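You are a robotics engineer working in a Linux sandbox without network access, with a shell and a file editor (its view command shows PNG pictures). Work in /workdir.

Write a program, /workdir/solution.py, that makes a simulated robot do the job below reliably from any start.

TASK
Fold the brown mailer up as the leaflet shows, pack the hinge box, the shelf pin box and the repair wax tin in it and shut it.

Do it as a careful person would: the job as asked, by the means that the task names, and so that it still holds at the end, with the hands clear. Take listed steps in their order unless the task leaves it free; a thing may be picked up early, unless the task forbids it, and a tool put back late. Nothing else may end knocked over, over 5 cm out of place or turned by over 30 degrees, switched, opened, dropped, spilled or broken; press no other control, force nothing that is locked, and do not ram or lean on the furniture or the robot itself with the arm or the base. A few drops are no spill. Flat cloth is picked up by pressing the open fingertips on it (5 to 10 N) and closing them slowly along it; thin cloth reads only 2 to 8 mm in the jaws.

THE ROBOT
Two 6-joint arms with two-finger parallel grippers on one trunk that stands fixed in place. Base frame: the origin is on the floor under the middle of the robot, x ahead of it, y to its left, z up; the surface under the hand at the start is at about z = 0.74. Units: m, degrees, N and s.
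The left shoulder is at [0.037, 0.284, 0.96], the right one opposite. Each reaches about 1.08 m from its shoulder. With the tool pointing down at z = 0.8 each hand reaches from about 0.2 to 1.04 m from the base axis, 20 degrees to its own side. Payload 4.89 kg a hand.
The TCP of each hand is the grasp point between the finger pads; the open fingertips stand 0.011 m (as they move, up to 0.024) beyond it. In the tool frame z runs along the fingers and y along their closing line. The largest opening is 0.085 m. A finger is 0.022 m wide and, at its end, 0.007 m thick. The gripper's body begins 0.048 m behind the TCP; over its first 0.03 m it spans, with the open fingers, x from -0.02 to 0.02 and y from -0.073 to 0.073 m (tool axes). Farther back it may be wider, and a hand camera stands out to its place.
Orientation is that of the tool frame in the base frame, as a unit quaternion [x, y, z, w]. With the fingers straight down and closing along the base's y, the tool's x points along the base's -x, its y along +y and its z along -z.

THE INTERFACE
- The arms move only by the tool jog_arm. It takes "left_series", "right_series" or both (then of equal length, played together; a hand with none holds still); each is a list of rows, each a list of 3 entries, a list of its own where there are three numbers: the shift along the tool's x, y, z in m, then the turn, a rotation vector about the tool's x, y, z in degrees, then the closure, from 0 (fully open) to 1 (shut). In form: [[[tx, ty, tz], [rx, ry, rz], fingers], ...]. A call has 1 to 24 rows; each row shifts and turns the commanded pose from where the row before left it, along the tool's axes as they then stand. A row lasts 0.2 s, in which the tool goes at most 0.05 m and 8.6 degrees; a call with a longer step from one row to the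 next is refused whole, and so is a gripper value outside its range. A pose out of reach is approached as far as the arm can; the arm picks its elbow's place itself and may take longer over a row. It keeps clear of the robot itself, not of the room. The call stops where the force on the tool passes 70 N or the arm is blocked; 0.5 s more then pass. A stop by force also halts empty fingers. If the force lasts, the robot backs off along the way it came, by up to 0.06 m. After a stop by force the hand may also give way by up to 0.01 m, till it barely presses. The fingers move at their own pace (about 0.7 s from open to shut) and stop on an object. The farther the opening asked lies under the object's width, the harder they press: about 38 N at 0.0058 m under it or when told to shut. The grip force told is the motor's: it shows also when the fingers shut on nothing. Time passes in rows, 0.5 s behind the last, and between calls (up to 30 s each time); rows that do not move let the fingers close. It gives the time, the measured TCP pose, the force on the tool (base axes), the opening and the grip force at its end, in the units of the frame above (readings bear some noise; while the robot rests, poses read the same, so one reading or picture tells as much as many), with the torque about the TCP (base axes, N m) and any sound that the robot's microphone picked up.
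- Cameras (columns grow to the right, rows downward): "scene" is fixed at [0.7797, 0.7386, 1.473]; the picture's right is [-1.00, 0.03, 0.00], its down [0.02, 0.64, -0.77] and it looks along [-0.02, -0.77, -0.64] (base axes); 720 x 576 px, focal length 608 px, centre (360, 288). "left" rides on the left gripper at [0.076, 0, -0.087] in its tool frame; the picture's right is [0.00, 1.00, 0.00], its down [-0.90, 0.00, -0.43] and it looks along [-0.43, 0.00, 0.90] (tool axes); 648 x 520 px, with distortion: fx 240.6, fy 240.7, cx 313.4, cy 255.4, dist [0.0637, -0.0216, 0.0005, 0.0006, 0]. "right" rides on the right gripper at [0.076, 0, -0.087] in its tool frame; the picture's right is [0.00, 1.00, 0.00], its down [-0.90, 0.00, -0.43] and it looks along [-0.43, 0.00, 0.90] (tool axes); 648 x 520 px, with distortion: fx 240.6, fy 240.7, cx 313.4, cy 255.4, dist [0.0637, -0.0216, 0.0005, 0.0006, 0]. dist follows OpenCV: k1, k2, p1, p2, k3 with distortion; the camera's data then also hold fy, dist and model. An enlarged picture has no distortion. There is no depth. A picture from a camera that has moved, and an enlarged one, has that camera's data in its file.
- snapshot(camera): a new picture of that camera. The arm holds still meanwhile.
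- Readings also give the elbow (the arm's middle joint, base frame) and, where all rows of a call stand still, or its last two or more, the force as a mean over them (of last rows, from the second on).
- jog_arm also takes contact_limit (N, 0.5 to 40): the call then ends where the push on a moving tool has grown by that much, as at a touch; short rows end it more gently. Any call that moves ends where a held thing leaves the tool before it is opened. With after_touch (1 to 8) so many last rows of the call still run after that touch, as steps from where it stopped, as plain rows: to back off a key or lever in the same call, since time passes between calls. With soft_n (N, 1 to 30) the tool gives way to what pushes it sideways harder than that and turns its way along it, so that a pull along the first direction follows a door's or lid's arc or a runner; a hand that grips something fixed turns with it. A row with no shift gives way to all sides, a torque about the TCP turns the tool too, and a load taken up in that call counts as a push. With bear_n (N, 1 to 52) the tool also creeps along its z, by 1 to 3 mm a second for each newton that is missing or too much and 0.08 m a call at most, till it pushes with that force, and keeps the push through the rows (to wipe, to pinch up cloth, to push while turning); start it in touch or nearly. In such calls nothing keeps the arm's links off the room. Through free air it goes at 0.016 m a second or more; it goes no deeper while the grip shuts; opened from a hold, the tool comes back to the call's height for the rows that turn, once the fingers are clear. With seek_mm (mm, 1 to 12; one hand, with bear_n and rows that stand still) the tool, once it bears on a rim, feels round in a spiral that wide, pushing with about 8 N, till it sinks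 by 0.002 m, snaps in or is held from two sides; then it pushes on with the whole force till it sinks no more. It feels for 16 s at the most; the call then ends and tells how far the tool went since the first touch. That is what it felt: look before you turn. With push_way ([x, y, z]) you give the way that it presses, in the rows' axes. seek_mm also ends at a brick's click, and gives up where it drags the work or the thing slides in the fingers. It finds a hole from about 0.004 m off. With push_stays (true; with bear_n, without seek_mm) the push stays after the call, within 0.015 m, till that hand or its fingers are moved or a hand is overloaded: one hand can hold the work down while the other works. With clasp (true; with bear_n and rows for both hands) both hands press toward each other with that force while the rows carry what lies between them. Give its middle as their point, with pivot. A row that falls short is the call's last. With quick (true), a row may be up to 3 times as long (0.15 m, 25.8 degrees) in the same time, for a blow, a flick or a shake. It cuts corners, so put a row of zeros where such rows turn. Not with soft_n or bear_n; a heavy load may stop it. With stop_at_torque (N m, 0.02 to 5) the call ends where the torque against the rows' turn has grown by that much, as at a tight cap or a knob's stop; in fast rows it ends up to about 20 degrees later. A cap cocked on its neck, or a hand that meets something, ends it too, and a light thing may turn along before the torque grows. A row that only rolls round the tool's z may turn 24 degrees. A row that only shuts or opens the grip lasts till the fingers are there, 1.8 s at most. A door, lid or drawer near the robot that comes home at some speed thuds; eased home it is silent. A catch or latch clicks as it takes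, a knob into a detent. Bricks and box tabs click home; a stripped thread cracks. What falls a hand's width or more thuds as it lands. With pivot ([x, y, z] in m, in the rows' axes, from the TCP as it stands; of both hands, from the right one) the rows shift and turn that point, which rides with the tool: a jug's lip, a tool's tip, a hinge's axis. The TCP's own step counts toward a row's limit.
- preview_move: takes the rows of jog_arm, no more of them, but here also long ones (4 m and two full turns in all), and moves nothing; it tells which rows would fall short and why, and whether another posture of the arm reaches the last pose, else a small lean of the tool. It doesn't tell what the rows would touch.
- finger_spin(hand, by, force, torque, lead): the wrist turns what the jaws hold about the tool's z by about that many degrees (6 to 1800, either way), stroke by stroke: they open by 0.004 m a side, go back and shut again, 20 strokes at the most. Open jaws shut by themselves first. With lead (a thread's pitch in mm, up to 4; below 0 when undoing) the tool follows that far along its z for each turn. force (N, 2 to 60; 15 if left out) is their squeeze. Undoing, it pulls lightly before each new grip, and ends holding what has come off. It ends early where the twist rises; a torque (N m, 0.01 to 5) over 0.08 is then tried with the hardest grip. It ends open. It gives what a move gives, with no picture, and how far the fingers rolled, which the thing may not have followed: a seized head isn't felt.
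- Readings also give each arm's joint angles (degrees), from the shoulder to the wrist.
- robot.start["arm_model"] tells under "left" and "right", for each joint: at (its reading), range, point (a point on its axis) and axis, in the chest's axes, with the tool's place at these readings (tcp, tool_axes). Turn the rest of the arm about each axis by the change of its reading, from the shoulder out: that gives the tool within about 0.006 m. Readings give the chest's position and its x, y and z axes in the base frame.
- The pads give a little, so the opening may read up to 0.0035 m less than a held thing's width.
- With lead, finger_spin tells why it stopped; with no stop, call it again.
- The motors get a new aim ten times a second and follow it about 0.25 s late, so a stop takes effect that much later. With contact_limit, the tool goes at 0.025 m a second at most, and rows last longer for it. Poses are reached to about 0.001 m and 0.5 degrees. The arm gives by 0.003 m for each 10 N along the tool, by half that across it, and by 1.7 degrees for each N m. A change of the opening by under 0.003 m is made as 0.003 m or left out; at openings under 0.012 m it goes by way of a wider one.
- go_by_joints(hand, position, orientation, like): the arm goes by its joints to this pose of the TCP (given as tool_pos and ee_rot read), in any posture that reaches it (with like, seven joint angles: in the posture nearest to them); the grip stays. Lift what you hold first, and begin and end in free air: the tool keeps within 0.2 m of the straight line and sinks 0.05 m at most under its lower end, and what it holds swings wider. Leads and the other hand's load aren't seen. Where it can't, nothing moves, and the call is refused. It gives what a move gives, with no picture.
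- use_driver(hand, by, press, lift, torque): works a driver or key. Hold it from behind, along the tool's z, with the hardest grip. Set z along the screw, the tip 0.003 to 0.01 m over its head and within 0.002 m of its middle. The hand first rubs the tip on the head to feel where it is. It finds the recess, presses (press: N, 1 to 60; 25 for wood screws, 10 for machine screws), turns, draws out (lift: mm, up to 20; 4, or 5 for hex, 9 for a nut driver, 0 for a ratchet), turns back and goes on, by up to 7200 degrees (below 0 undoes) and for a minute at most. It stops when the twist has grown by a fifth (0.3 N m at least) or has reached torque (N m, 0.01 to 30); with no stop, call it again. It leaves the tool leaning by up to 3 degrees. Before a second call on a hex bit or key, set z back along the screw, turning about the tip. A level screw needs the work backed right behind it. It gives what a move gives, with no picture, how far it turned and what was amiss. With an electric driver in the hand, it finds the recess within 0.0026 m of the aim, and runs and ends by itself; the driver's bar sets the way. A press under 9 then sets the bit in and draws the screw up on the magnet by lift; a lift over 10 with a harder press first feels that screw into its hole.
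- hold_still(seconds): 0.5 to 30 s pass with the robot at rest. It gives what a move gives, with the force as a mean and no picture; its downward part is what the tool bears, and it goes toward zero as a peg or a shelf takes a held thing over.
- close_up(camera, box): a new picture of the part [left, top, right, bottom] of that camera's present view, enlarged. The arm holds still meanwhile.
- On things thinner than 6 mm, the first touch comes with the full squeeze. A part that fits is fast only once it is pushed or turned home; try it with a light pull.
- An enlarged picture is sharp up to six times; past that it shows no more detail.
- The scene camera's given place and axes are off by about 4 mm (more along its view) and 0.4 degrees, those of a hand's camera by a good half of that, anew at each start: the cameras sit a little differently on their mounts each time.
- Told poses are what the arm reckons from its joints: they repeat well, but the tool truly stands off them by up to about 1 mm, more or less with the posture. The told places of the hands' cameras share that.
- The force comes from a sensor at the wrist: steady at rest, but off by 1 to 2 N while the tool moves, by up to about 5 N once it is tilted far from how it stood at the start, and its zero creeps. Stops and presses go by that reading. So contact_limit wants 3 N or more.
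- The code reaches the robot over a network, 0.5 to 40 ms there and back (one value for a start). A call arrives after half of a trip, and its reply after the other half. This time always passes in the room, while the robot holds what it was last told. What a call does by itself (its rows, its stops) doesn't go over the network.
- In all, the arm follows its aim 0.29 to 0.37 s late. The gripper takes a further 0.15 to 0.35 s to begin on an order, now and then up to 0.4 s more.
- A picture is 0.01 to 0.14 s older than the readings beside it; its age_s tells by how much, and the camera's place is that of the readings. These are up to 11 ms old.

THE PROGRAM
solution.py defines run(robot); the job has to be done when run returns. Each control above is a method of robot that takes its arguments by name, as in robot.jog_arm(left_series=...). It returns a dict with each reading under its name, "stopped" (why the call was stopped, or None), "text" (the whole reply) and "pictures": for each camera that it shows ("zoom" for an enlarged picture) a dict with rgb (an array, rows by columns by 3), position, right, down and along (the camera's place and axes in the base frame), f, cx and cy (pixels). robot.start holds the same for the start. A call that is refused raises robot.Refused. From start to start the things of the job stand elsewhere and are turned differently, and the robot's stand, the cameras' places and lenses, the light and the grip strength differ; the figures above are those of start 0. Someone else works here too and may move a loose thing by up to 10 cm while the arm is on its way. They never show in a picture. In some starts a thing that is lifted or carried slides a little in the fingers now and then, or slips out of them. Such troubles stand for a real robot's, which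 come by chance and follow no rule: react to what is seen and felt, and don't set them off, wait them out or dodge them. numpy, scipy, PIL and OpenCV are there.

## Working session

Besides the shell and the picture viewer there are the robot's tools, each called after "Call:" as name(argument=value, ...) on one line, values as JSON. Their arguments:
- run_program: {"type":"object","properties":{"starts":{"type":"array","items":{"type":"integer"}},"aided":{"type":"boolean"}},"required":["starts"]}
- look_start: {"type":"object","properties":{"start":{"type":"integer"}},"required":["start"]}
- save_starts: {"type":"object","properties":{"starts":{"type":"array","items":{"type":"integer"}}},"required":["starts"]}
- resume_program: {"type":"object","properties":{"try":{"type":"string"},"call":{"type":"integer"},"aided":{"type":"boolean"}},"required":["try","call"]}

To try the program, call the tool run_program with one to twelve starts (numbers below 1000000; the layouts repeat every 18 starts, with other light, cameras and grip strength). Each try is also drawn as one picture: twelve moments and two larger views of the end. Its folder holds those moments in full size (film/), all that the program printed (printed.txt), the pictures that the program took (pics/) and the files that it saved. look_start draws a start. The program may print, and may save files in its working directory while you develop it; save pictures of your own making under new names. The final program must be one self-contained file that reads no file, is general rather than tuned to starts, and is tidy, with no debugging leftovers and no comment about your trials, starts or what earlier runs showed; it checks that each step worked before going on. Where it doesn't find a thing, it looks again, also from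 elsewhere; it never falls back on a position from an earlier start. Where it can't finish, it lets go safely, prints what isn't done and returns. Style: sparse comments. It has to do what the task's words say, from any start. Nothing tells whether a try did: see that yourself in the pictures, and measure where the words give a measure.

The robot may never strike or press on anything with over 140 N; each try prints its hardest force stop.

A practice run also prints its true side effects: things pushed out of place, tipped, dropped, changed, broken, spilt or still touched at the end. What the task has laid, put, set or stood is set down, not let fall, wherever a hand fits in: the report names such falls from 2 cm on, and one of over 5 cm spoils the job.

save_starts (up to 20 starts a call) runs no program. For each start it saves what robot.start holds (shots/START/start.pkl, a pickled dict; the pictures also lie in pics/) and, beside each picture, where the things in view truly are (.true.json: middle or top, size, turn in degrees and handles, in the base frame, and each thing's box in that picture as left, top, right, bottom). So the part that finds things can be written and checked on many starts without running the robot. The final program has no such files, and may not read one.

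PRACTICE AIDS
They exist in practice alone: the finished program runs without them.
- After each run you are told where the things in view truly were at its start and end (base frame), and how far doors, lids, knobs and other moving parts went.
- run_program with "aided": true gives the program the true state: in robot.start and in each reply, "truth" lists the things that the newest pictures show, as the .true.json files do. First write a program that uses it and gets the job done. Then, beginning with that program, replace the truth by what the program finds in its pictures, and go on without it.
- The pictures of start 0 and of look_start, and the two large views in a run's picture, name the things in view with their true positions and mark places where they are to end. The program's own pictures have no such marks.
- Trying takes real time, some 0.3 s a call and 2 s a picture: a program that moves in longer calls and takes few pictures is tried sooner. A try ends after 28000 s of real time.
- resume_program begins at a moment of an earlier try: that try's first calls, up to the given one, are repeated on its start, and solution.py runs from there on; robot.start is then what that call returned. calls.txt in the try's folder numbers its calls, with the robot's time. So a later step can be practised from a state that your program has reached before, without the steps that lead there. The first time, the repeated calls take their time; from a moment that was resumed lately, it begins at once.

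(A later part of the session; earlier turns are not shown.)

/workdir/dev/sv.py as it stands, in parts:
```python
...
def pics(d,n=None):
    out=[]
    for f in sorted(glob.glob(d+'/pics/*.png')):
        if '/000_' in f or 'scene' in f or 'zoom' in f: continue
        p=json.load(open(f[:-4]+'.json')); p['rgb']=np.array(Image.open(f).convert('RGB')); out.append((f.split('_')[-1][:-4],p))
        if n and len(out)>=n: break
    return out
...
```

```bash
cd /workdir/dev; cat > fm.py <<'E'
#!/usr/bin/env python3
"""montage: last look into the open box + end view, per try"""
import sys, glob, os, cv2, numpy as np
tiles=[]
for d in sorted(glob.glob('/workdir/runs/%s_*'%sys.argv[1])):
    ps=sorted(glob.glob(d+'/pics/*.png'))
    a=cv2.imread(ps[-7])[20:300,170:450]
    f=sorted(glob.glob(d+'/film/*.png'))[-1]
    b=cv2.imread(f); h,w=b.shape[:2]
    b=cv2.resize(b[int(.15*h):int(.85*h),int(.25*w):int(.25*w)+int(.7*h)],(280,280),interpolation=cv2.INTER_AREA)
    t=np.hstack([a,b]); cv2.putText(t,d.split('start')[-1],(4,18),0,0.6,(255,255,0),2); tiles.append(t)
while len(tiles)%3: tiles.append(tiles[0]*0)
cv2.imwrite('/tmp/fm.png',np.vstack([np.hstack(tiles[i:i+3]) for i in range(0,len(tiles),3)]))
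E
chmod +x fm.py; ./fm.py 056
```

```text
(no output)
```

View /tmp/fm.png

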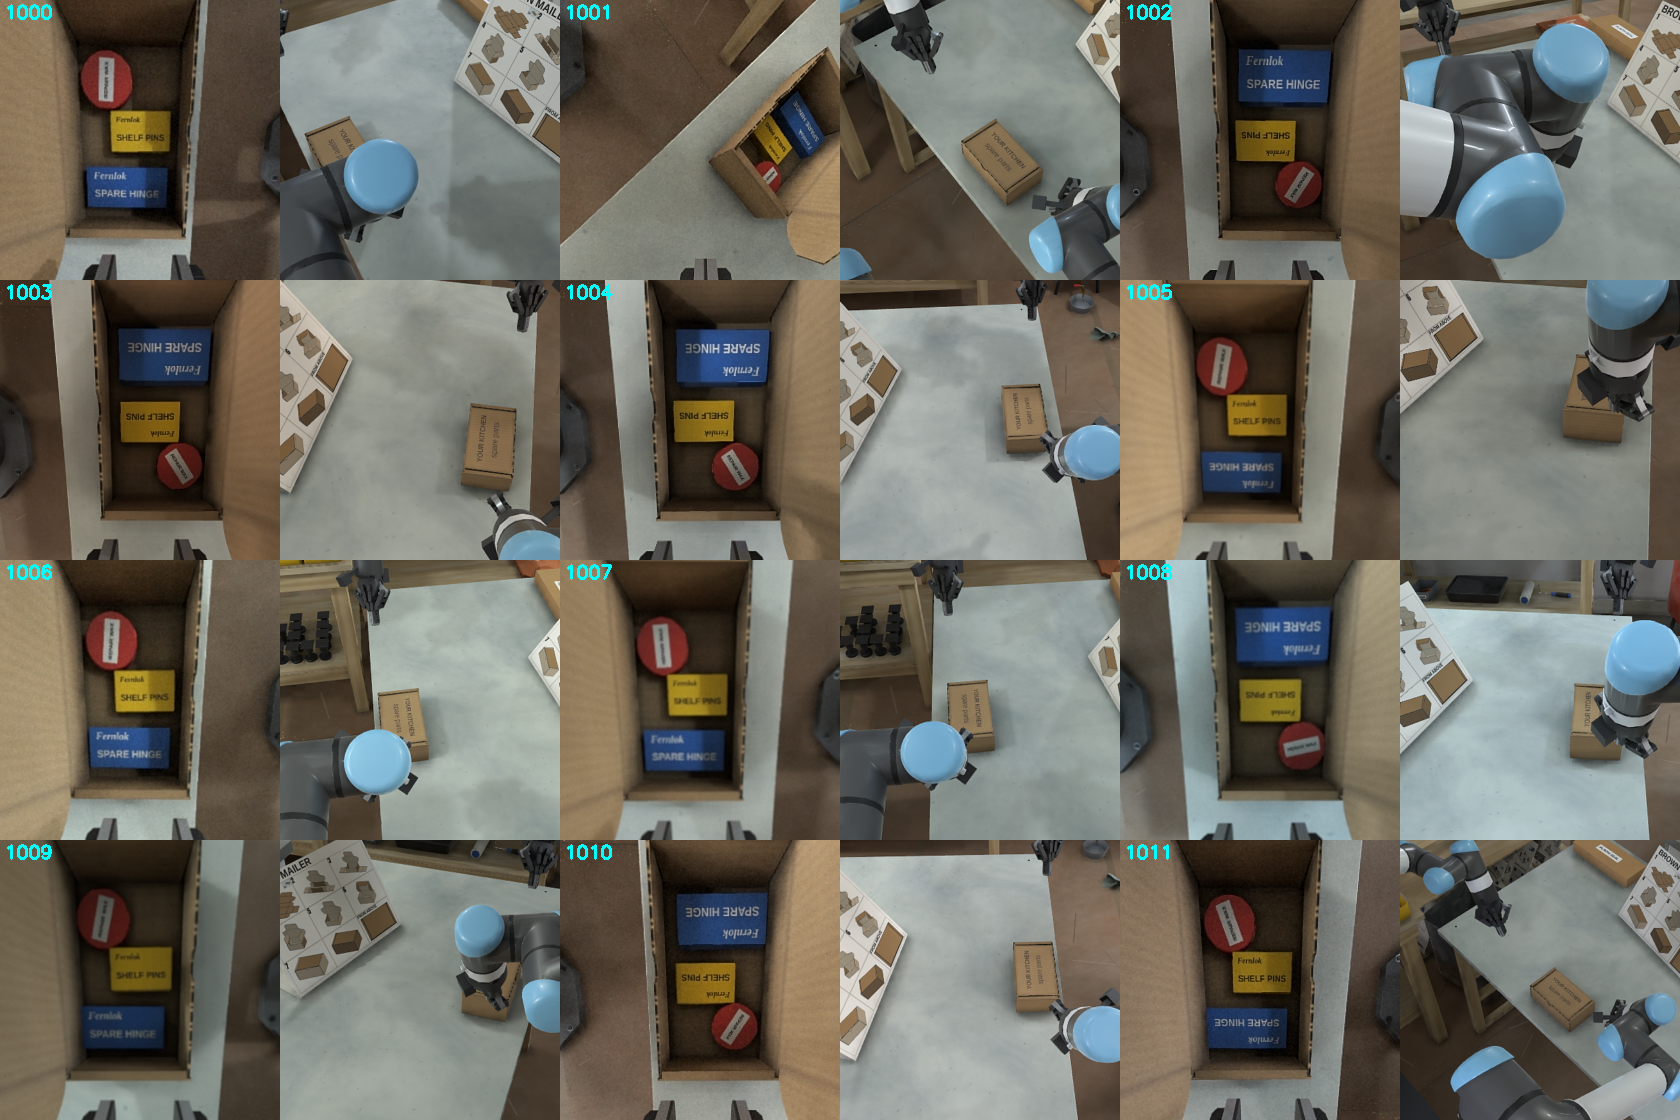

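Call:
run_program(starts=[1012,1013,1014,1015,1016,1017])

```text
start 1012: the program ran to its end; ended at 591 s after 252 calls; force stops 0; side effects: none; picture: runs/057_start1012/film.png
truly, at the start (base frame, m): brown mailer middle [0.761, 0.145, 0.741], turned -124.0 degrees; hinge box middle [0.75, -0.184, 0.749], turned 131.0 degrees; brown mailer inside top [0.765, 0.143, 0.743], turned -124.0 degrees; shelf pin box middle [0.864, -0.168, 0.748], turned -58.0 degrees; repair wax tin middle [0.785, 0.487, 0.748], turned -115.0 degrees; brown mailer right inner wall middle [0.65, -0.021, 0.741], turned to 0.0 degrees (shut 90.0, open 0.0); brown mailer right wall top middle [0.67, 0.009, 0.741], turned to 0.0 degrees (shut 90.0, open 0.0); brown mailer right outer wall middle [0.691, 0.039, 0.741], turned to -0.0 degrees (shut 90.0, open 0.0); brown mailer right front ear middle [0.626, 0.098, 0.741], turned to -0.0 degrees (shut 90.0, open 0.0); brown mailer left front ear middle [0.753, 0.287, 0.741], turned to -0.0 degrees (shut 90.0, open 0.0); brown mailer right back ear middle [0.769, 0.002, 0.741], turned to 0.0 degrees (shut 90.0, open 0.0); brown mailer front wall middle [0.689, 0.194, 0.741], turned to 0.0 degrees (shut 90.0, open 0.0); brown mailer right lid wing middle [0.846, -0.04, 0.741], turned to 0.0 degrees (shut 90.0, open 0.0); brown mailer left outer wall middle [0.832, 0.25, 0.741], turned to -0.0 degrees (shut 90.0, open 0.0); brown mailer left wall top middle [0.853, 0.281, 0.741], turned to 0.0 degrees (shut 90.0, open 0.0); brown mailer left inner wall middle [0.873, 0.311, 0.741], turned to 0.0 degrees (shut 90.0, open 0.0)
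truly, at the end (base frame, m): brown mailer right wall top middle [0.712, 0.01, 0.808], turned to 92.5 degrees (shut 90.0, open 0.0); brown mailer left wall top middle [0.711, 0.19, 0.808], turned to 92.7 degrees (shut 90.0, open 0.0); brown mailer left outer wall middle [0.711, 0.194, 0.775], turned to 89.6 degrees (shut 90.0, open 0.0); brown mailer right outer wall middle [0.712, 0.007, 0.775], turned to 89.6 degrees (shut 90.0, open 0.0); brown mailer left lid wing middle [0.712, 0.182, 0.783], turned to 90.4 degrees (shut 90.0, open 0.0); brown mailer right lid wing middle [0.713, 0.019, 0.783], turned to 91.6 degrees (shut 90.0, open 0.0); brown mailer right inner wall middle [0.712, 0.014, 0.775], turned to 86.8 degrees (shut 90.0, open 0.0); brown mailer left inner wall middle [0.711, 0.186, 0.775], turned to 86.6 degrees (shut 90.0, open 0.0); brown mailer lid middle [0.712, 0.1, 0.808], turned to 89.7 degrees (shut 90.0, open 0.0); brown mailer tuck flap middle [0.66, 0.1, 0.777], turned to 89.9 degrees (shut 90.0, open 0.0); brown mailer front wall middle [0.657, 0.1, 0.775], turned to 89.3 degrees (shut 90.0, open 0.0); brown mailer back wall middle [0.765, 0.1, 0.775], turned to 91.0 degrees (shut 90.0, open 0.0)
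truly, parts that move: brown mailer right inner wall turns from 90 (shut) to 0 (open) degrees: 0 at the start, 0 to 103 on the way, 86.8 at the end; brown mailer right wall top turns from 90 (shut) to 0 (open) degrees: 0 at the start, -0.1 to 98.3 on the way, 92.5 at the end; brown mailer right outer wall turns from 90 (shut) to 0 (open) degrees: -0 at the start, -0 to 90.4 on the way, 89.6 at the end; brown mailer right front ear turns from 90 (shut) to 0 (open) degrees: -0 at the start, -73.7 to 152.7 on the way, 89.5 at the end; brown mailer left front ear turns from 90 (shut) to 0 (open) degrees: -0 at the start, -73.7 to 159.4 on the way, 89.5 at the end; brown mailer right back ear turns from 90 (shut) to 0 (open) degrees: 0 at the start, -69.3 to 154.4 on the way, 89.5 at the end; brown mailer front wall turns from 90 (shut) to 0 (open) degrees: 0 at the start, -1.7 to 159.7 on the way, 89.3 at the end; brown mailer right lid wing turns from 90 (shut) to 0 (open) degrees: 0 at the start, -0.1 to 158.6 on the way, 91.6 at the end
Trying to pack the three things: the fingers missed the repair wax tin.
The mailer is folded, packed and shut.

start 1013: the program ran to its end; ended at 560 s after 237 calls; force stops 0; side effects: none; picture: runs/057_start1013/film.png
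truly, at the start (base frame, m): brown mailer middle [0.756, 0.064, 0.741], turned -53.0 degrees; hinge box middle [0.722, -0.223, 0.749], turned -93.0 degrees; brown mailer inside top [0.759, 0.067, 0.743], turned -53.0 degrees; shelf pin box middle [0.81, -0.19, 0.748], turned -71.0 degrees; repair wax tin middle [0.772, 0.451, 0.748], turned -87.0 degrees; brown mailer left inner wall middle [0.635, 0.224, 0.741], turned to 0.0 degrees (shut 90.0, open 0.0); brown mailer left wall top middle [0.657, 0.195, 0.741], turned to 0.0 degrees (shut 90.0, open 0.0); brown mailer left outer wall middle [0.679, 0.165, 0.741], turned to -0.0 degrees (shut 90.0, open 0.0); brown mailer left back ear middle [0.756, 0.207, 0.741], turned to 0.0 degrees (shut 90.0, open 0.0); brown mailer left front ear middle [0.619, 0.103, 0.741], turned to -0.0 degrees (shut 90.0, open 0.0); brown mailer right front ear middle [0.756, -0.078, 0.741], turned to -0.0 degrees (shut 90.0, open 0.0); brown mailer left lid wing middle [0.829, 0.254, 0.741], turned to 0.0 degrees (shut 90.0, open 0.0); brown mailer front wall middle [0.687, 0.012, 0.741], turned to 0.0 degrees (shut 90.0, open 0.0); brown mailer back wall middle [0.826, 0.118, 0.741], turned to -0.0 degrees (shut 90.0, open 0.0); brown mailer lid middle [0.894, 0.169, 0.741], turned to -0.0 degrees (shut 90.0, open 0.0)
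truly, at the end (base frame, m): brown mailer right wall top middle [0.694, -0.024, 0.808], turned to 92.5 degrees (shut 90.0, open 0.0); brown mailer left wall top middle [0.695, 0.156, 0.808], turned to 92.1 degrees (shut 90.0, open 0.0); brown mailer left outer wall middle [0.695, 0.159, 0.775], turned to 89.6 degrees (shut 90.0, open 0.0); brown mailer right outer wall middle [0.694, -0.028, 0.775], turned to 89.6 degrees (shut 90.0, open 0.0); brown mailer right lid wing middle [0.695, -0.016, 0.783], turned to 90.6 degrees (shut 90.0, open 0.0); brown mailer left lid wing middle [0.696, 0.147, 0.783], turned to 90.9 degrees (shut 90.0, open 0.0); brown mailer left inner wall middle [0.695, 0.152, 0.775], turned to 87.3 degrees (shut 90.0, open 0.0); brown mailer right inner wall middle [0.694, -0.021, 0.775], turned to 86.9 degrees (shut 90.0, open 0.0); brown mailer lid middle [0.695, 0.066, 0.808], turned to 90.0 degrees (shut 90.0, open 0.0); brown mailer tuck flap middle [0.643, 0.066, 0.777], turned to 89.7 degrees (shut 90.0, open 0.0); brown mailer front wall middle [0.64, 0.066, 0.775], turned to 89.3 degrees (shut 90.0, open 0.0); brown mailer back wall middle [0.748, 0.065, 0.775], turned to 91.1 degrees (shut 90.0, open 0.0)
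truly, parts that move: brown mailer left inner wall turns from 90 (shut) to 0 (open) degrees: 0 at the start, 0 to 107.8 on the way, 87.3 at the end; brown mailer left wall top turns from 90 (shut) to 0 (open) degrees: 0 at the start, -0.1 to 98.1 on the way, 92.1 at the end; brown mailer left outer wall turns from 90 (shut) to 0 (open) degrees: -0 at the start, -0 to 90.4 on the way, 89.6 at the end; brown mailer left back ear turns from 90 (shut) to 0 (open) degrees: 0 at the start, -69.6 to 149.1 on the way, 89.5 at the end; brown mailer left front ear turns from 90 (shut) to 0 (open) degrees: -0 at the start, -73.3 to 157.4 on the way, 89.5 at the end; brown mailer right front ear turns from 90 (shut) to 0 (open) degrees: -0 at the start, -73.3 to 155.2 on the way, 89.5 at the end; brown mailer left lid wing turns from 90 (shut) to 0 (open) degrees: 0 at the start, 0 to 157.7 on the way, 90.9 at the end; brown mailer front wall turns from 90 (shut) to 0 (open) degrees: 0 at the start, -2 to 159.6 on the way, 89.3 at the end
The mailer is folded, packed and shut.

start 1014: the program ran to its end; ended at 557 s after 236 calls; force stops 0; side effects: none; picture: runs/057_start1014/film.png
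truly, at the start (base frame, m): brown mailer middle [0.752, 0.025, 0.741], turned -103.0 degrees; hinge box middle [0.727, -0.299, 0.749], turned -26.0 degrees; brown mailer inside top [0.756, 0.024, 0.743], turned -103.0 degrees; shelf pin box middle [0.854, -0.289, 0.748], turned -93.0 degrees; repair wax tin middle [0.772, 0.395, 0.748], turned -70.0 degrees; brown mailer left front ear middle [0.695, 0.156, 0.741], turned to -0.0 degrees (shut 90.0, open 0.0); brown mailer front wall middle [0.667, 0.045, 0.741], turned to 0.0 degrees (shut 90.0, open 0.0); brown mailer left outer wall middle [0.782, 0.149, 0.741], turned to -0.0 degrees (shut 90.0, open 0.0); brown mailer right inner wall middle [0.706, -0.17, 0.741], turned to 0.0 degrees (shut 90.0, open 0.0); brown mailer left wall top middle [0.79, 0.185, 0.741], turned to 0.0 degrees (shut 90.0, open 0.0); brown mailer left inner wall middle [0.799, 0.22, 0.741], turned to 0.0 degrees (shut 90.0, open 0.0); brown mailer right wall top middle [0.714, -0.134, 0.741], turned to 0.0 degrees (shut 90.0, open 0.0); brown mailer right front ear middle [0.642, -0.066, 0.741], turned to -0.0 degrees (shut 90.0, open 0.0); brown mailer right outer wall middle [0.723, -0.098, 0.741], turned to -0.0 degrees (shut 90.0, open 0.0); brown mailer left back ear middle [0.862, 0.116, 0.741], turned to 0.0 degrees (shut 90.0, open 0.0); brown mailer back wall middle [0.838, 0.005, 0.741], turned to -0.0 degrees (shut 90.0, open 0.0)
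truly, at the end (base frame, m): brown mailer left wall top middle [0.69, 0.118, 0.808], turned to 92.5 degrees (shut 90.0, open 0.0); brown mailer right wall top middle [0.693, -0.062, 0.808], turned to 92.5 degrees (shut 90.0, open 0.0); brown mailer left outer wall middle [0.69, 0.121, 0.775], turned to 89.6 degrees (shut 90.0, open 0.0); brown mailer right outer wall middle [0.693, -0.066, 0.775], turned to 89.6 degrees (shut 90.0, open 0.0); brown mailer left lid wing middle [0.691, 0.11, 0.782], turned to 89.1 degrees (shut 90.0, open 0.0); brown mailer right lid wing middle [0.694, -0.054, 0.782], turned to 90.8 degrees (shut 90.0, open 0.0); brown mailer left inner wall middle [0.69, 0.114, 0.775], turned to 86.9 degrees (shut 90.0, open 0.0); brown mailer right inner wall middle [0.693, -0.058, 0.775], turned to 86.9 degrees (shut 90.0, open 0.0); brown mailer lid middle [0.692, 0.028, 0.807], turned to 90.6 degrees (shut 90.0, open 0.0); brown mailer tuck flap middle [0.64, 0.027, 0.775], turned to 89.0 degrees (shut 90.0, open 0.0); brown mailer front wall middle [0.637, 0.027, 0.775], turned to 89.3 degrees (shut 90.0, open 0.0); brown mailer back wall middle [0.745, 0.029, 0.775], turned to 91.0 degrees (shut 90.0, open 0.0)
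truly, parts that move: brown mailer left front ear turns from 90 (shut) to 0 (open) degrees: -0 at the start, -72.6 to 162.9 on the way, 89.5 at the end; brown mailer front wall turns from 90 (shut) to 0 (open) degrees: 0 at the start, -1.5 to 159.4 on the way, 89.3 at the end; brown mailer left outer wall turns from 90 (shut) to 0 (open) degrees: -0 at the start, -0 to 90.4 on the way, 89.6 at the end; brown mailer right inner wall turns from 90 (shut) to 0 (open) degrees: 0 at the start, 0 to 109.3 on the way, 86.9 at the end; brown mailer left wall top turns from 90 (shut) to 0 (open) degrees: 0 at the start, -0.1 to 99.1 on the way, 92.5 at the end; brown mailer left inner wall turns from 90 (shut) to 0 (open) degrees: 0 at the start, 0 to 109.7 on the way, 86.9 at the end; brown mailer right wall top turns from 90 (shut) to 0 (open) degrees: 0 at the start, 0 to 99.2 on the way, 92.5 at the end; brown mailer right front ear turns from 90 (shut) to 0 (open) degrees: -0 at the start, -72.6 to 156.1 on the way, 89.5 at the end
The mailer is folded, packed and shut.

start 1015: the program ran to its end; ended at 548 s after 236 calls; force stops 0; side effects: none; picture: runs/057_start1015/film.png
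truly, at the start (base frame, m): brown mailer middle [0.767, 0.144, 0.741], turned -121.0 degrees; hinge box middle [0.675, -0.21, 0.749], turned 158.0 degrees; brown mailer inside top [0.771, 0.142, 0.743], turned -121.0 degrees; shelf pin box middle [0.803, -0.228, 0.748], turned -110.0 degrees; repair wax tin middle [0.781, 0.414, 0.748], turned -76.0 degrees; brown mailer front wall middle [0.693, 0.189, 0.741], turned to 0.0 degrees (shut 90.0, open 0.0); brown mailer left front ear middle [0.753, 0.286, 0.741], turned to -0.0 degrees (shut 90.0, open 0.0); brown mailer right inner wall middle [0.664, -0.027, 0.741], turned to 0.0 degrees (shut 90.0, open 0.0); brown mailer right front ear middle [0.635, 0.091, 0.741], turned to -0.0 degrees (shut 90.0, open 0.0); brown mailer right wall top middle [0.683, 0.004, 0.741], turned to 0.0 degrees (shut 90.0, open 0.0); brown mailer left outer wall middle [0.833, 0.252, 0.741], turned to -0.0 degrees (shut 90.0, open 0.0); brown mailer left wall top middle [0.852, 0.284, 0.741], turned to 0.0 degrees (shut 90.0, open 0.0); brown mailer right outer wall middle [0.702, 0.035, 0.741], turned to -0.0 degrees (shut 90.0, open 0.0); brown mailer right back ear middle [0.782, 0.002, 0.741], turned to 0.0 degrees (shut 90.0, open 0.0); brown mailer left inner wall middle [0.871, 0.315, 0.741], turned to 0.0 degrees (shut 90.0, open 0.0); brown mailer right lid wing middle [0.86, -0.037, 0.741], turned to 0.0 degrees (shut 90.0, open 0.0)
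truly, at the end (base frame, m): brown mailer left wall top middle [0.693, 0.18, 0.808], turned to 93.5 degrees (shut 90.0, open 0.0); brown mailer right wall top middle [0.694, 0.0, 0.808], turned to 92.7 degrees (shut 90.0, open 0.0); brown mailer left outer wall middle [0.693, 0.183, 0.775], turned to 89.6 degrees (shut 90.0, open 0.0); brown mailer left lid wing middle [0.694, 0.172, 0.783], turned to 90.1 degrees (shut 90.0, open 0.0); brown mailer right outer wall middle [0.695, -0.004, 0.775], turned to 89.6 degrees (shut 90.0, open 0.0); brown mailer left inner wall middle [0.693, 0.176, 0.775], turned to 85.9 degrees (shut 90.0, open 0.0); brown mailer right lid wing middle [0.695, 0.008, 0.783], turned to 90.8 degrees (shut 90.0, open 0.0); brown mailer right inner wall middle [0.694, 0.003, 0.775], turned to 86.6 degrees (shut 90.0, open 0.0); brown mailer lid middle [0.694, 0.09, 0.807], turned to 90.0 degrees (shut 90.0, open 0.0); brown mailer tuck flap middle [0.642, 0.089, 0.776], turned to 89.7 degrees (shut 90.0, open 0.0); brown mailer front wall middle [0.639, 0.089, 0.775], turned to 89.2 degrees (shut 90.0, open 0.0); brown mailer back wall middle [0.747, 0.09, 0.775], turned to 91.1 degrees (shut 90.0, open 0.0)
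truly, parts that move: brown mailer front wall turns from 90 (shut) to 0 (open) degrees: 0 at the start, -1.7 to 159.8 on the way, 89.2 at the end; brown mailer left front ear turns from 90 (shut) to 0 (open) degrees: -0 at the start, -73.8 to 166.3 on the way, 89.5 at the end; brown mailer right inner wall turns from 90 (shut) to 0 (open) degrees: 0 at the start, 0 to 106.2 on the way, 86.6 at the end; brown mailer right front ear turns from 90 (shut) to 0 (open) degrees: -0 at the start, -73.8 to 154.5 on the way, 89.5 at the end; brown mailer right wall top turns from 90 (shut) to 0 (open) degrees: 0 at the start, -0.1 to 97.9 on the way, 92.7 at the end; brown mailer left outer wall turns from 90 (shut) to 0 (open) degrees: -0 at the start, -0 to 90.4 on the way, 89.6 at the end; brown mailer left wall top turns from 90 (shut) to 0 (open) degrees: 0 at the start, -0.1 to 98.9 on the way, 93.5 at the end; brown mailer right outer wall turns from 90 (shut) to 0 (open) degrees: -0 at the start, -0 to 90.4 on the way, 89.6 at the end
The mailer is folded, packed and shut.

start 1016: the program ran to its end; ended at 562 s after 243 calls; force stops 0; side effects: none; picture: runs/057_start1016/film.png
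truly, at the start (base frame, m): brown mailer middle [0.759, 0.026, 0.741], turned -120.0 degrees; hinge box middle [0.763, -0.322, 0.749], turned 155.0 degrees; brown mailer inside top [0.762, 0.024, 0.743], turned -120.0 degrees; shelf pin box middle [0.887, -0.273, 0.748], turned -83.0 degrees; repair wax tin middle [0.814, 0.386, 0.748], turned -93.0 degrees; brown mailer right inner wall middle [0.659, -0.147, 0.741], turned to 0.0 degrees (shut 90.0, open 0.0); brown mailer left front ear middle [0.741, 0.168, 0.741], turned to -0.0 degrees (shut 90.0, open 0.0); brown mailer right wall top middle [0.677, -0.116, 0.741], turned to -0.0 degrees (shut 90.0, open 0.0); brown mailer front wall middle [0.683, 0.069, 0.741], turned to 0.0 degrees (shut 90.0, open 0.0); brown mailer right back ear middle [0.777, -0.116, 0.741], turned to 0.0 degrees (shut 90.0, open 0.0); brown mailer right outer wall middle [0.695, -0.084, 0.741], turned to -0.0 degrees (shut 90.0, open 0.0); brown mailer right lid wing middle [0.856, -0.153, 0.741], turned to 0.0 degrees (shut 90.0, open 0.0); brown mailer left outer wall middle [0.822, 0.136, 0.741], turned to -0.0 degrees (shut 90.0, open 0.0); brown mailer left wall top middle [0.841, 0.168, 0.741], turned to 0.0 degrees (shut 90.0, open 0.0); brown mailer left inner wall middle [0.859, 0.199, 0.741], turned to 0.0 degrees (shut 90.0, open 0.0); brown mailer right front ear middle [0.627, -0.03, 0.741], turned to -0.0 degrees (shut 90.0, open 0.0)
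truly, at the end (base frame, m): brown mailer left wall top middle [0.715, 0.126, 0.808], turned to 93.2 degrees (shut 90.0, open 0.0); brown mailer right wall top middle [0.716, -0.055, 0.808], turned to 92.6 degrees (shut 90.0, open 0.0); brown mailer left outer wall middle [0.715, 0.129, 0.775], turned to 89.6 degrees (shut 90.0, open 0.0); brown mailer right outer wall middle [0.716, -0.058, 0.775], turned to 89.6 degrees (shut 90.0, open 0.0); brown mailer right lid wing middle [0.717, -0.046, 0.783], turned to 90.2 degrees (shut 90.0, open 0.0); brown mailer left lid wing middle [0.716, 0.117, 0.783], turned to 91.4 degrees (shut 90.0, open 0.0); brown mailer left inner wall middle [0.715, 0.122, 0.775], turned to 86.2 degrees (shut 90.0, open 0.0); brown mailer right inner wall middle [0.716, -0.051, 0.775], turned to 86.8 degrees (shut 90.0, open 0.0); brown mailer lid middle [0.716, 0.036, 0.808], turned to 90.0 degrees (shut 90.0, open 0.0); brown mailer tuck flap middle [0.664, 0.035, 0.777], turned to 89.7 degrees (shut 90.0, open 0.0); brown mailer front wall middle [0.661, 0.035, 0.775], turned to 89.2 degrees (shut 90.0, open 0.0); brown mailer back wall middle [0.769, 0.036, 0.775], turned to 91.1 degrees (shut 90.0, open 0.0)
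truly, parts that move: brown mailer right inner wall turns from 90 (shut) to 0 (open) degrees: 0 at the start, 0 to 100.2 on the way, 86.8 at the end; brown mailer left front ear turns from 90 (shut) to 0 (open) degrees: -0 at the start, -73.7 to 160.3 on the way, 89.5 at the end; brown mailer right wall top turns from 90 (shut) to 0 (open) degrees: -0 at the start, -0.1 to 99 on the way, 92.6 at the end; brown mailer front wall turns from 90 (shut) to 0 (open) degrees: 0 at the start, -1.6 to 159.8 on the way, 89.2 at the end; brown mailer right back ear turns from 90 (shut) to 0 (open) degrees: 0 at the start, -69.2 to 152.8 on the way, 89.5 at the end; brown mailer right outer wall turns from 90 (shut) to 0 (open) degrees: -0 at the start, -0 to 90.4 on the way, 89.6 at the end; brown mailer right lid wing turns from 90 (shut) to 0 (open) degrees: 0 at the start, -0.1 to 158.1 on the way, 90.2 at the end; brown mailer left outer wall turns from 90 (shut) to 0 (open) degrees: -0 at the start, -0 to 90.4 on the way, 89.6 at the end
The mailer is folded, packed and shut.

start 1017: the program ran to its end; ended at 556 s after 235 calls; force stops 0; side effects: none; picture: runs/057_start1017/film.png
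truly, at the start (base frame, m): brown mailer middle [0.73, 0.034, 0.741], turned -68.0 degrees; hinge box middle [0.7, -0.248, 0.749], turned 155.0 degrees; brown mailer inside top [0.734, 0.036, 0.743], turned -68.0 degrees; shelf pin box middle [0.836, -0.264, 0.748], turned -98.0 degrees; repair wax tin middle [0.723, 0.375, 0.748], turned -58.0 degrees; brown mailer left inner wall middle [0.656, 0.22, 0.741], turned to 0.0 degrees (shut 90.0, open 0.0); brown mailer left wall top middle [0.67, 0.187, 0.741], turned to 0.0 degrees (shut 90.0, open 0.0); brown mailer left outer wall middle [0.683, 0.152, 0.741], turned to -0.0 degrees (shut 90.0, open 0.0); brown mailer left front ear middle [0.608, 0.108, 0.741], turned to -0.0 degrees (shut 90.0, open 0.0); brown mailer right front ear middle [0.692, -0.103, 0.741], turned to -0.0 degrees (shut 90.0, open 0.0); brown mailer right inner wall middle [0.804, -0.152, 0.741], turned to 0.0 degrees (shut 90.0, open 0.0); brown mailer left back ear middle [0.768, 0.172, 0.741], turned to 0.0 degrees (shut 90.0, open 0.0); brown mailer right wall top middle [0.791, -0.118, 0.741], turned to 0.0 degrees (shut 90.0, open 0.0); brown mailer right outer wall middle [0.777, -0.084, 0.741], turned to -0.0 degrees (shut 90.0, open 0.0); brown mailer front wall middle [0.649, 0.002, 0.741], turned to 0.0 degrees (shut 90.0, open 0.0); brown mailer left lid wing middle [0.852, 0.198, 0.741], turned to 0.0 degrees (shut 90.0, open 0.0)
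truly, at the end (base frame, m): brown mailer left wall top middle [0.691, 0.142, 0.808], turned to 92.4 degrees (shut 90.0, open 0.0); brown mailer right wall top middle [0.692, -0.038, 0.808], turned to 92.5 degrees (shut 90.0, open 0.0); brown mailer left outer wall middle [0.691, 0.146, 0.775], turned to 89.6 degrees (shut 90.0, open 0.0); brown mailer right outer wall middle [0.692, -0.041, 0.775], turned to 89.6 degrees (shut 90.0, open 0.0); brown mailer left lid wing middle [0.692, 0.134, 0.782], turned to 90.8 degrees (shut 90.0, open 0.0); brown mailer right lid wing middle [0.693, -0.03, 0.782], turned to 90.5 degrees (shut 90.0, open 0.0); brown mailer left inner wall middle [0.691, 0.138, 0.775], turned to 87.0 degrees (shut 90.0, open 0.0); brown mailer right inner wall middle [0.692, -0.034, 0.775], turned to 86.8 degrees (shut 90.0, open 0.0); brown mailer lid middle [0.692, 0.052, 0.807], turned to 90.5 degrees (shut 90.0, open 0.0); brown mailer tuck flap middle [0.64, 0.052, 0.775], turned to 89.1 degrees (shut 90.0, open 0.0); brown mailer front wall middle [0.637, 0.052, 0.775], turned to 89.2 degrees (shut 90.0, open 0.0); brown mailer back wall middle [0.745, 0.052, 0.775], turned to 91.1 degrees (shut 90.0, open 0.0)
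truly, parts that move: brown mailer left inner wall turns from 90 (shut) to 0 (open) degrees: 0 at the start, 0 to 109.7 on the way, 87 at the end; brown mailer left wall top turns from 90 (shut) to 0 (open) degrees: 0 at the start, -0.1 to 99 on the way, 92.4 at the end; brown mailer left outer wall turns from 90 (shut) to 0 (open) degrees: -0 at the start, -0 to 90.4 on the way, 89.6 at the end; brown mailer left front ear turns from 90 (shut) to 0 (open) degrees: -0 at the start, -74.4 to 161.4 on the way, 89.5 at the end; brown mailer right front ear turns from 90 (shut) to 0 (open) degrees: -0 at the start, -74.4 to 156.4 on the way, 89.5 at the end; brown mailer right inner wall turns from 90 (shut) to 0 (open) degrees: 0 at the start, 0 to 99.9 on the way, 86.8 at the end; brown mailer left back ear turns from 90 (shut) to 0 (open) degrees: 0 at the start, -69.3 to 149.4 on the way, 89.5 at the end; brown mailer right wall top turns from 90 (shut) to 0 (open) degrees: 0 at the start, -0.1 to 99.1 on the way, 92.5 at the end
The mailer is folded, packed and shut.
```

```bash
cd /workdir/dev; ./fm.py 057; cp /tmp/fm.png /tmp/fm57.png; ./fm.py 055; python3 -c "
import cv2,numpy as np
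cv2.imwrite('/tmp/fm.png',np.vstack([cv2.imread('/tmp/fm57.png'),cv2.imread('/tmp/fm.png')]))"; cd ../runs; grep -H Trying 05[567]_*/printed.txt; cmp 057_start1017/solution.py ../solution.py && cmp 055_start506/solution.py ../solution.py && echo same; for d in 05[567]_*; do echo -n "$d: "; grep -ic thud $d/calls.txt; done | grep -v ": 0"; grep -n "#" ../solution.py
```

```text
055_start610/printed.txt:Trying to pack the three things: the shelf pin box slipped out.
055_start677/printed.txt:Trying to pack the three things: the hinge box slipped out.
055_start677/printed.txt:Trying to pack the three things: the fingers missed the repair wax tin.
056_start1001/printed.txt:Trying to pack the three things: the fingers missed the hinge box.
056_start1002/printed.txt:Trying to pack the three things: the fingers missed the hinge box.
056_start1002/printed.txt:Trying to pack the three things: the hinge box slipped out.
056_start1006/printed.txt:Trying to pack the three things: the shelf pin box slipped out.
056_start1008/printed.txt:Trying to pack the three things: the repair wax tin slipped out.
057_start1012/printed.txt:Trying to pack the three things: the fingers missed the repair wax tin.
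same
265:    if angles["lid"] > 60:  # the tuck flap then slides on the front wall
318:        if white.min() > 235:  # overexposed: stretched highlights keep the card apart from the table
617:        return 0 if self.doubts.count(name) > 3 else None  # unclear at every new grip: touch has to tell
```

View /tmp/fm.png

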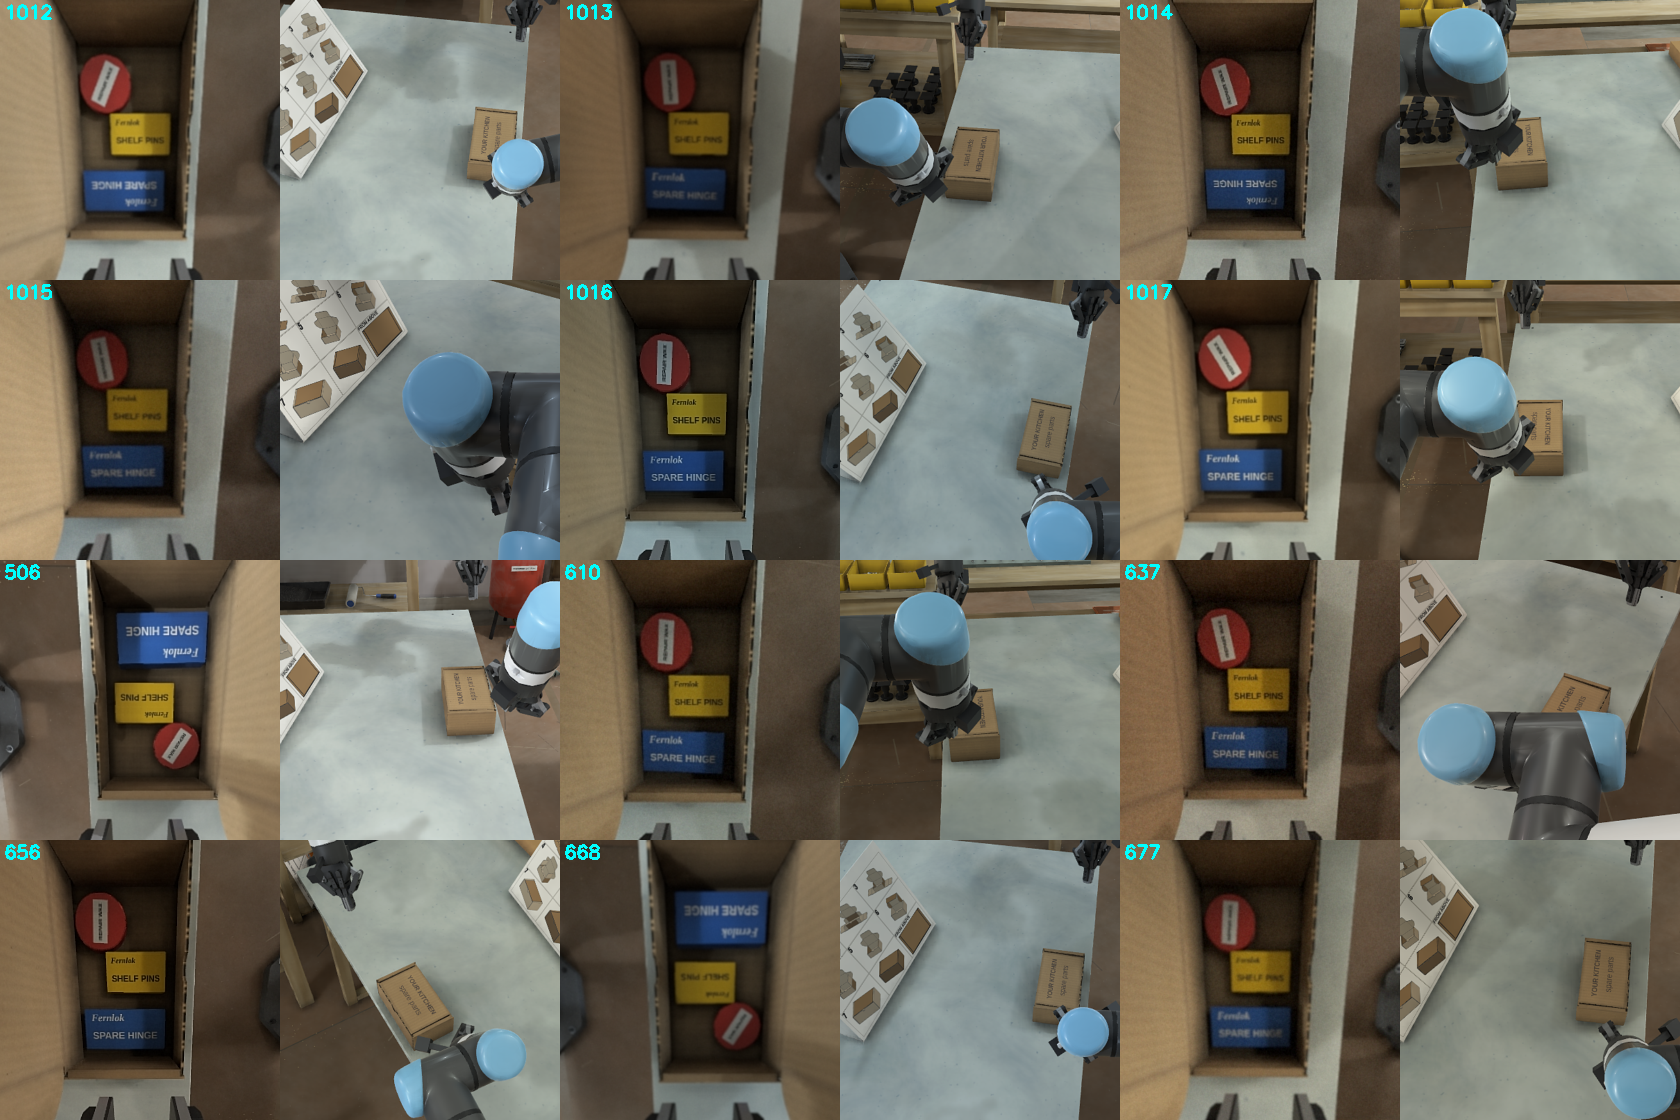

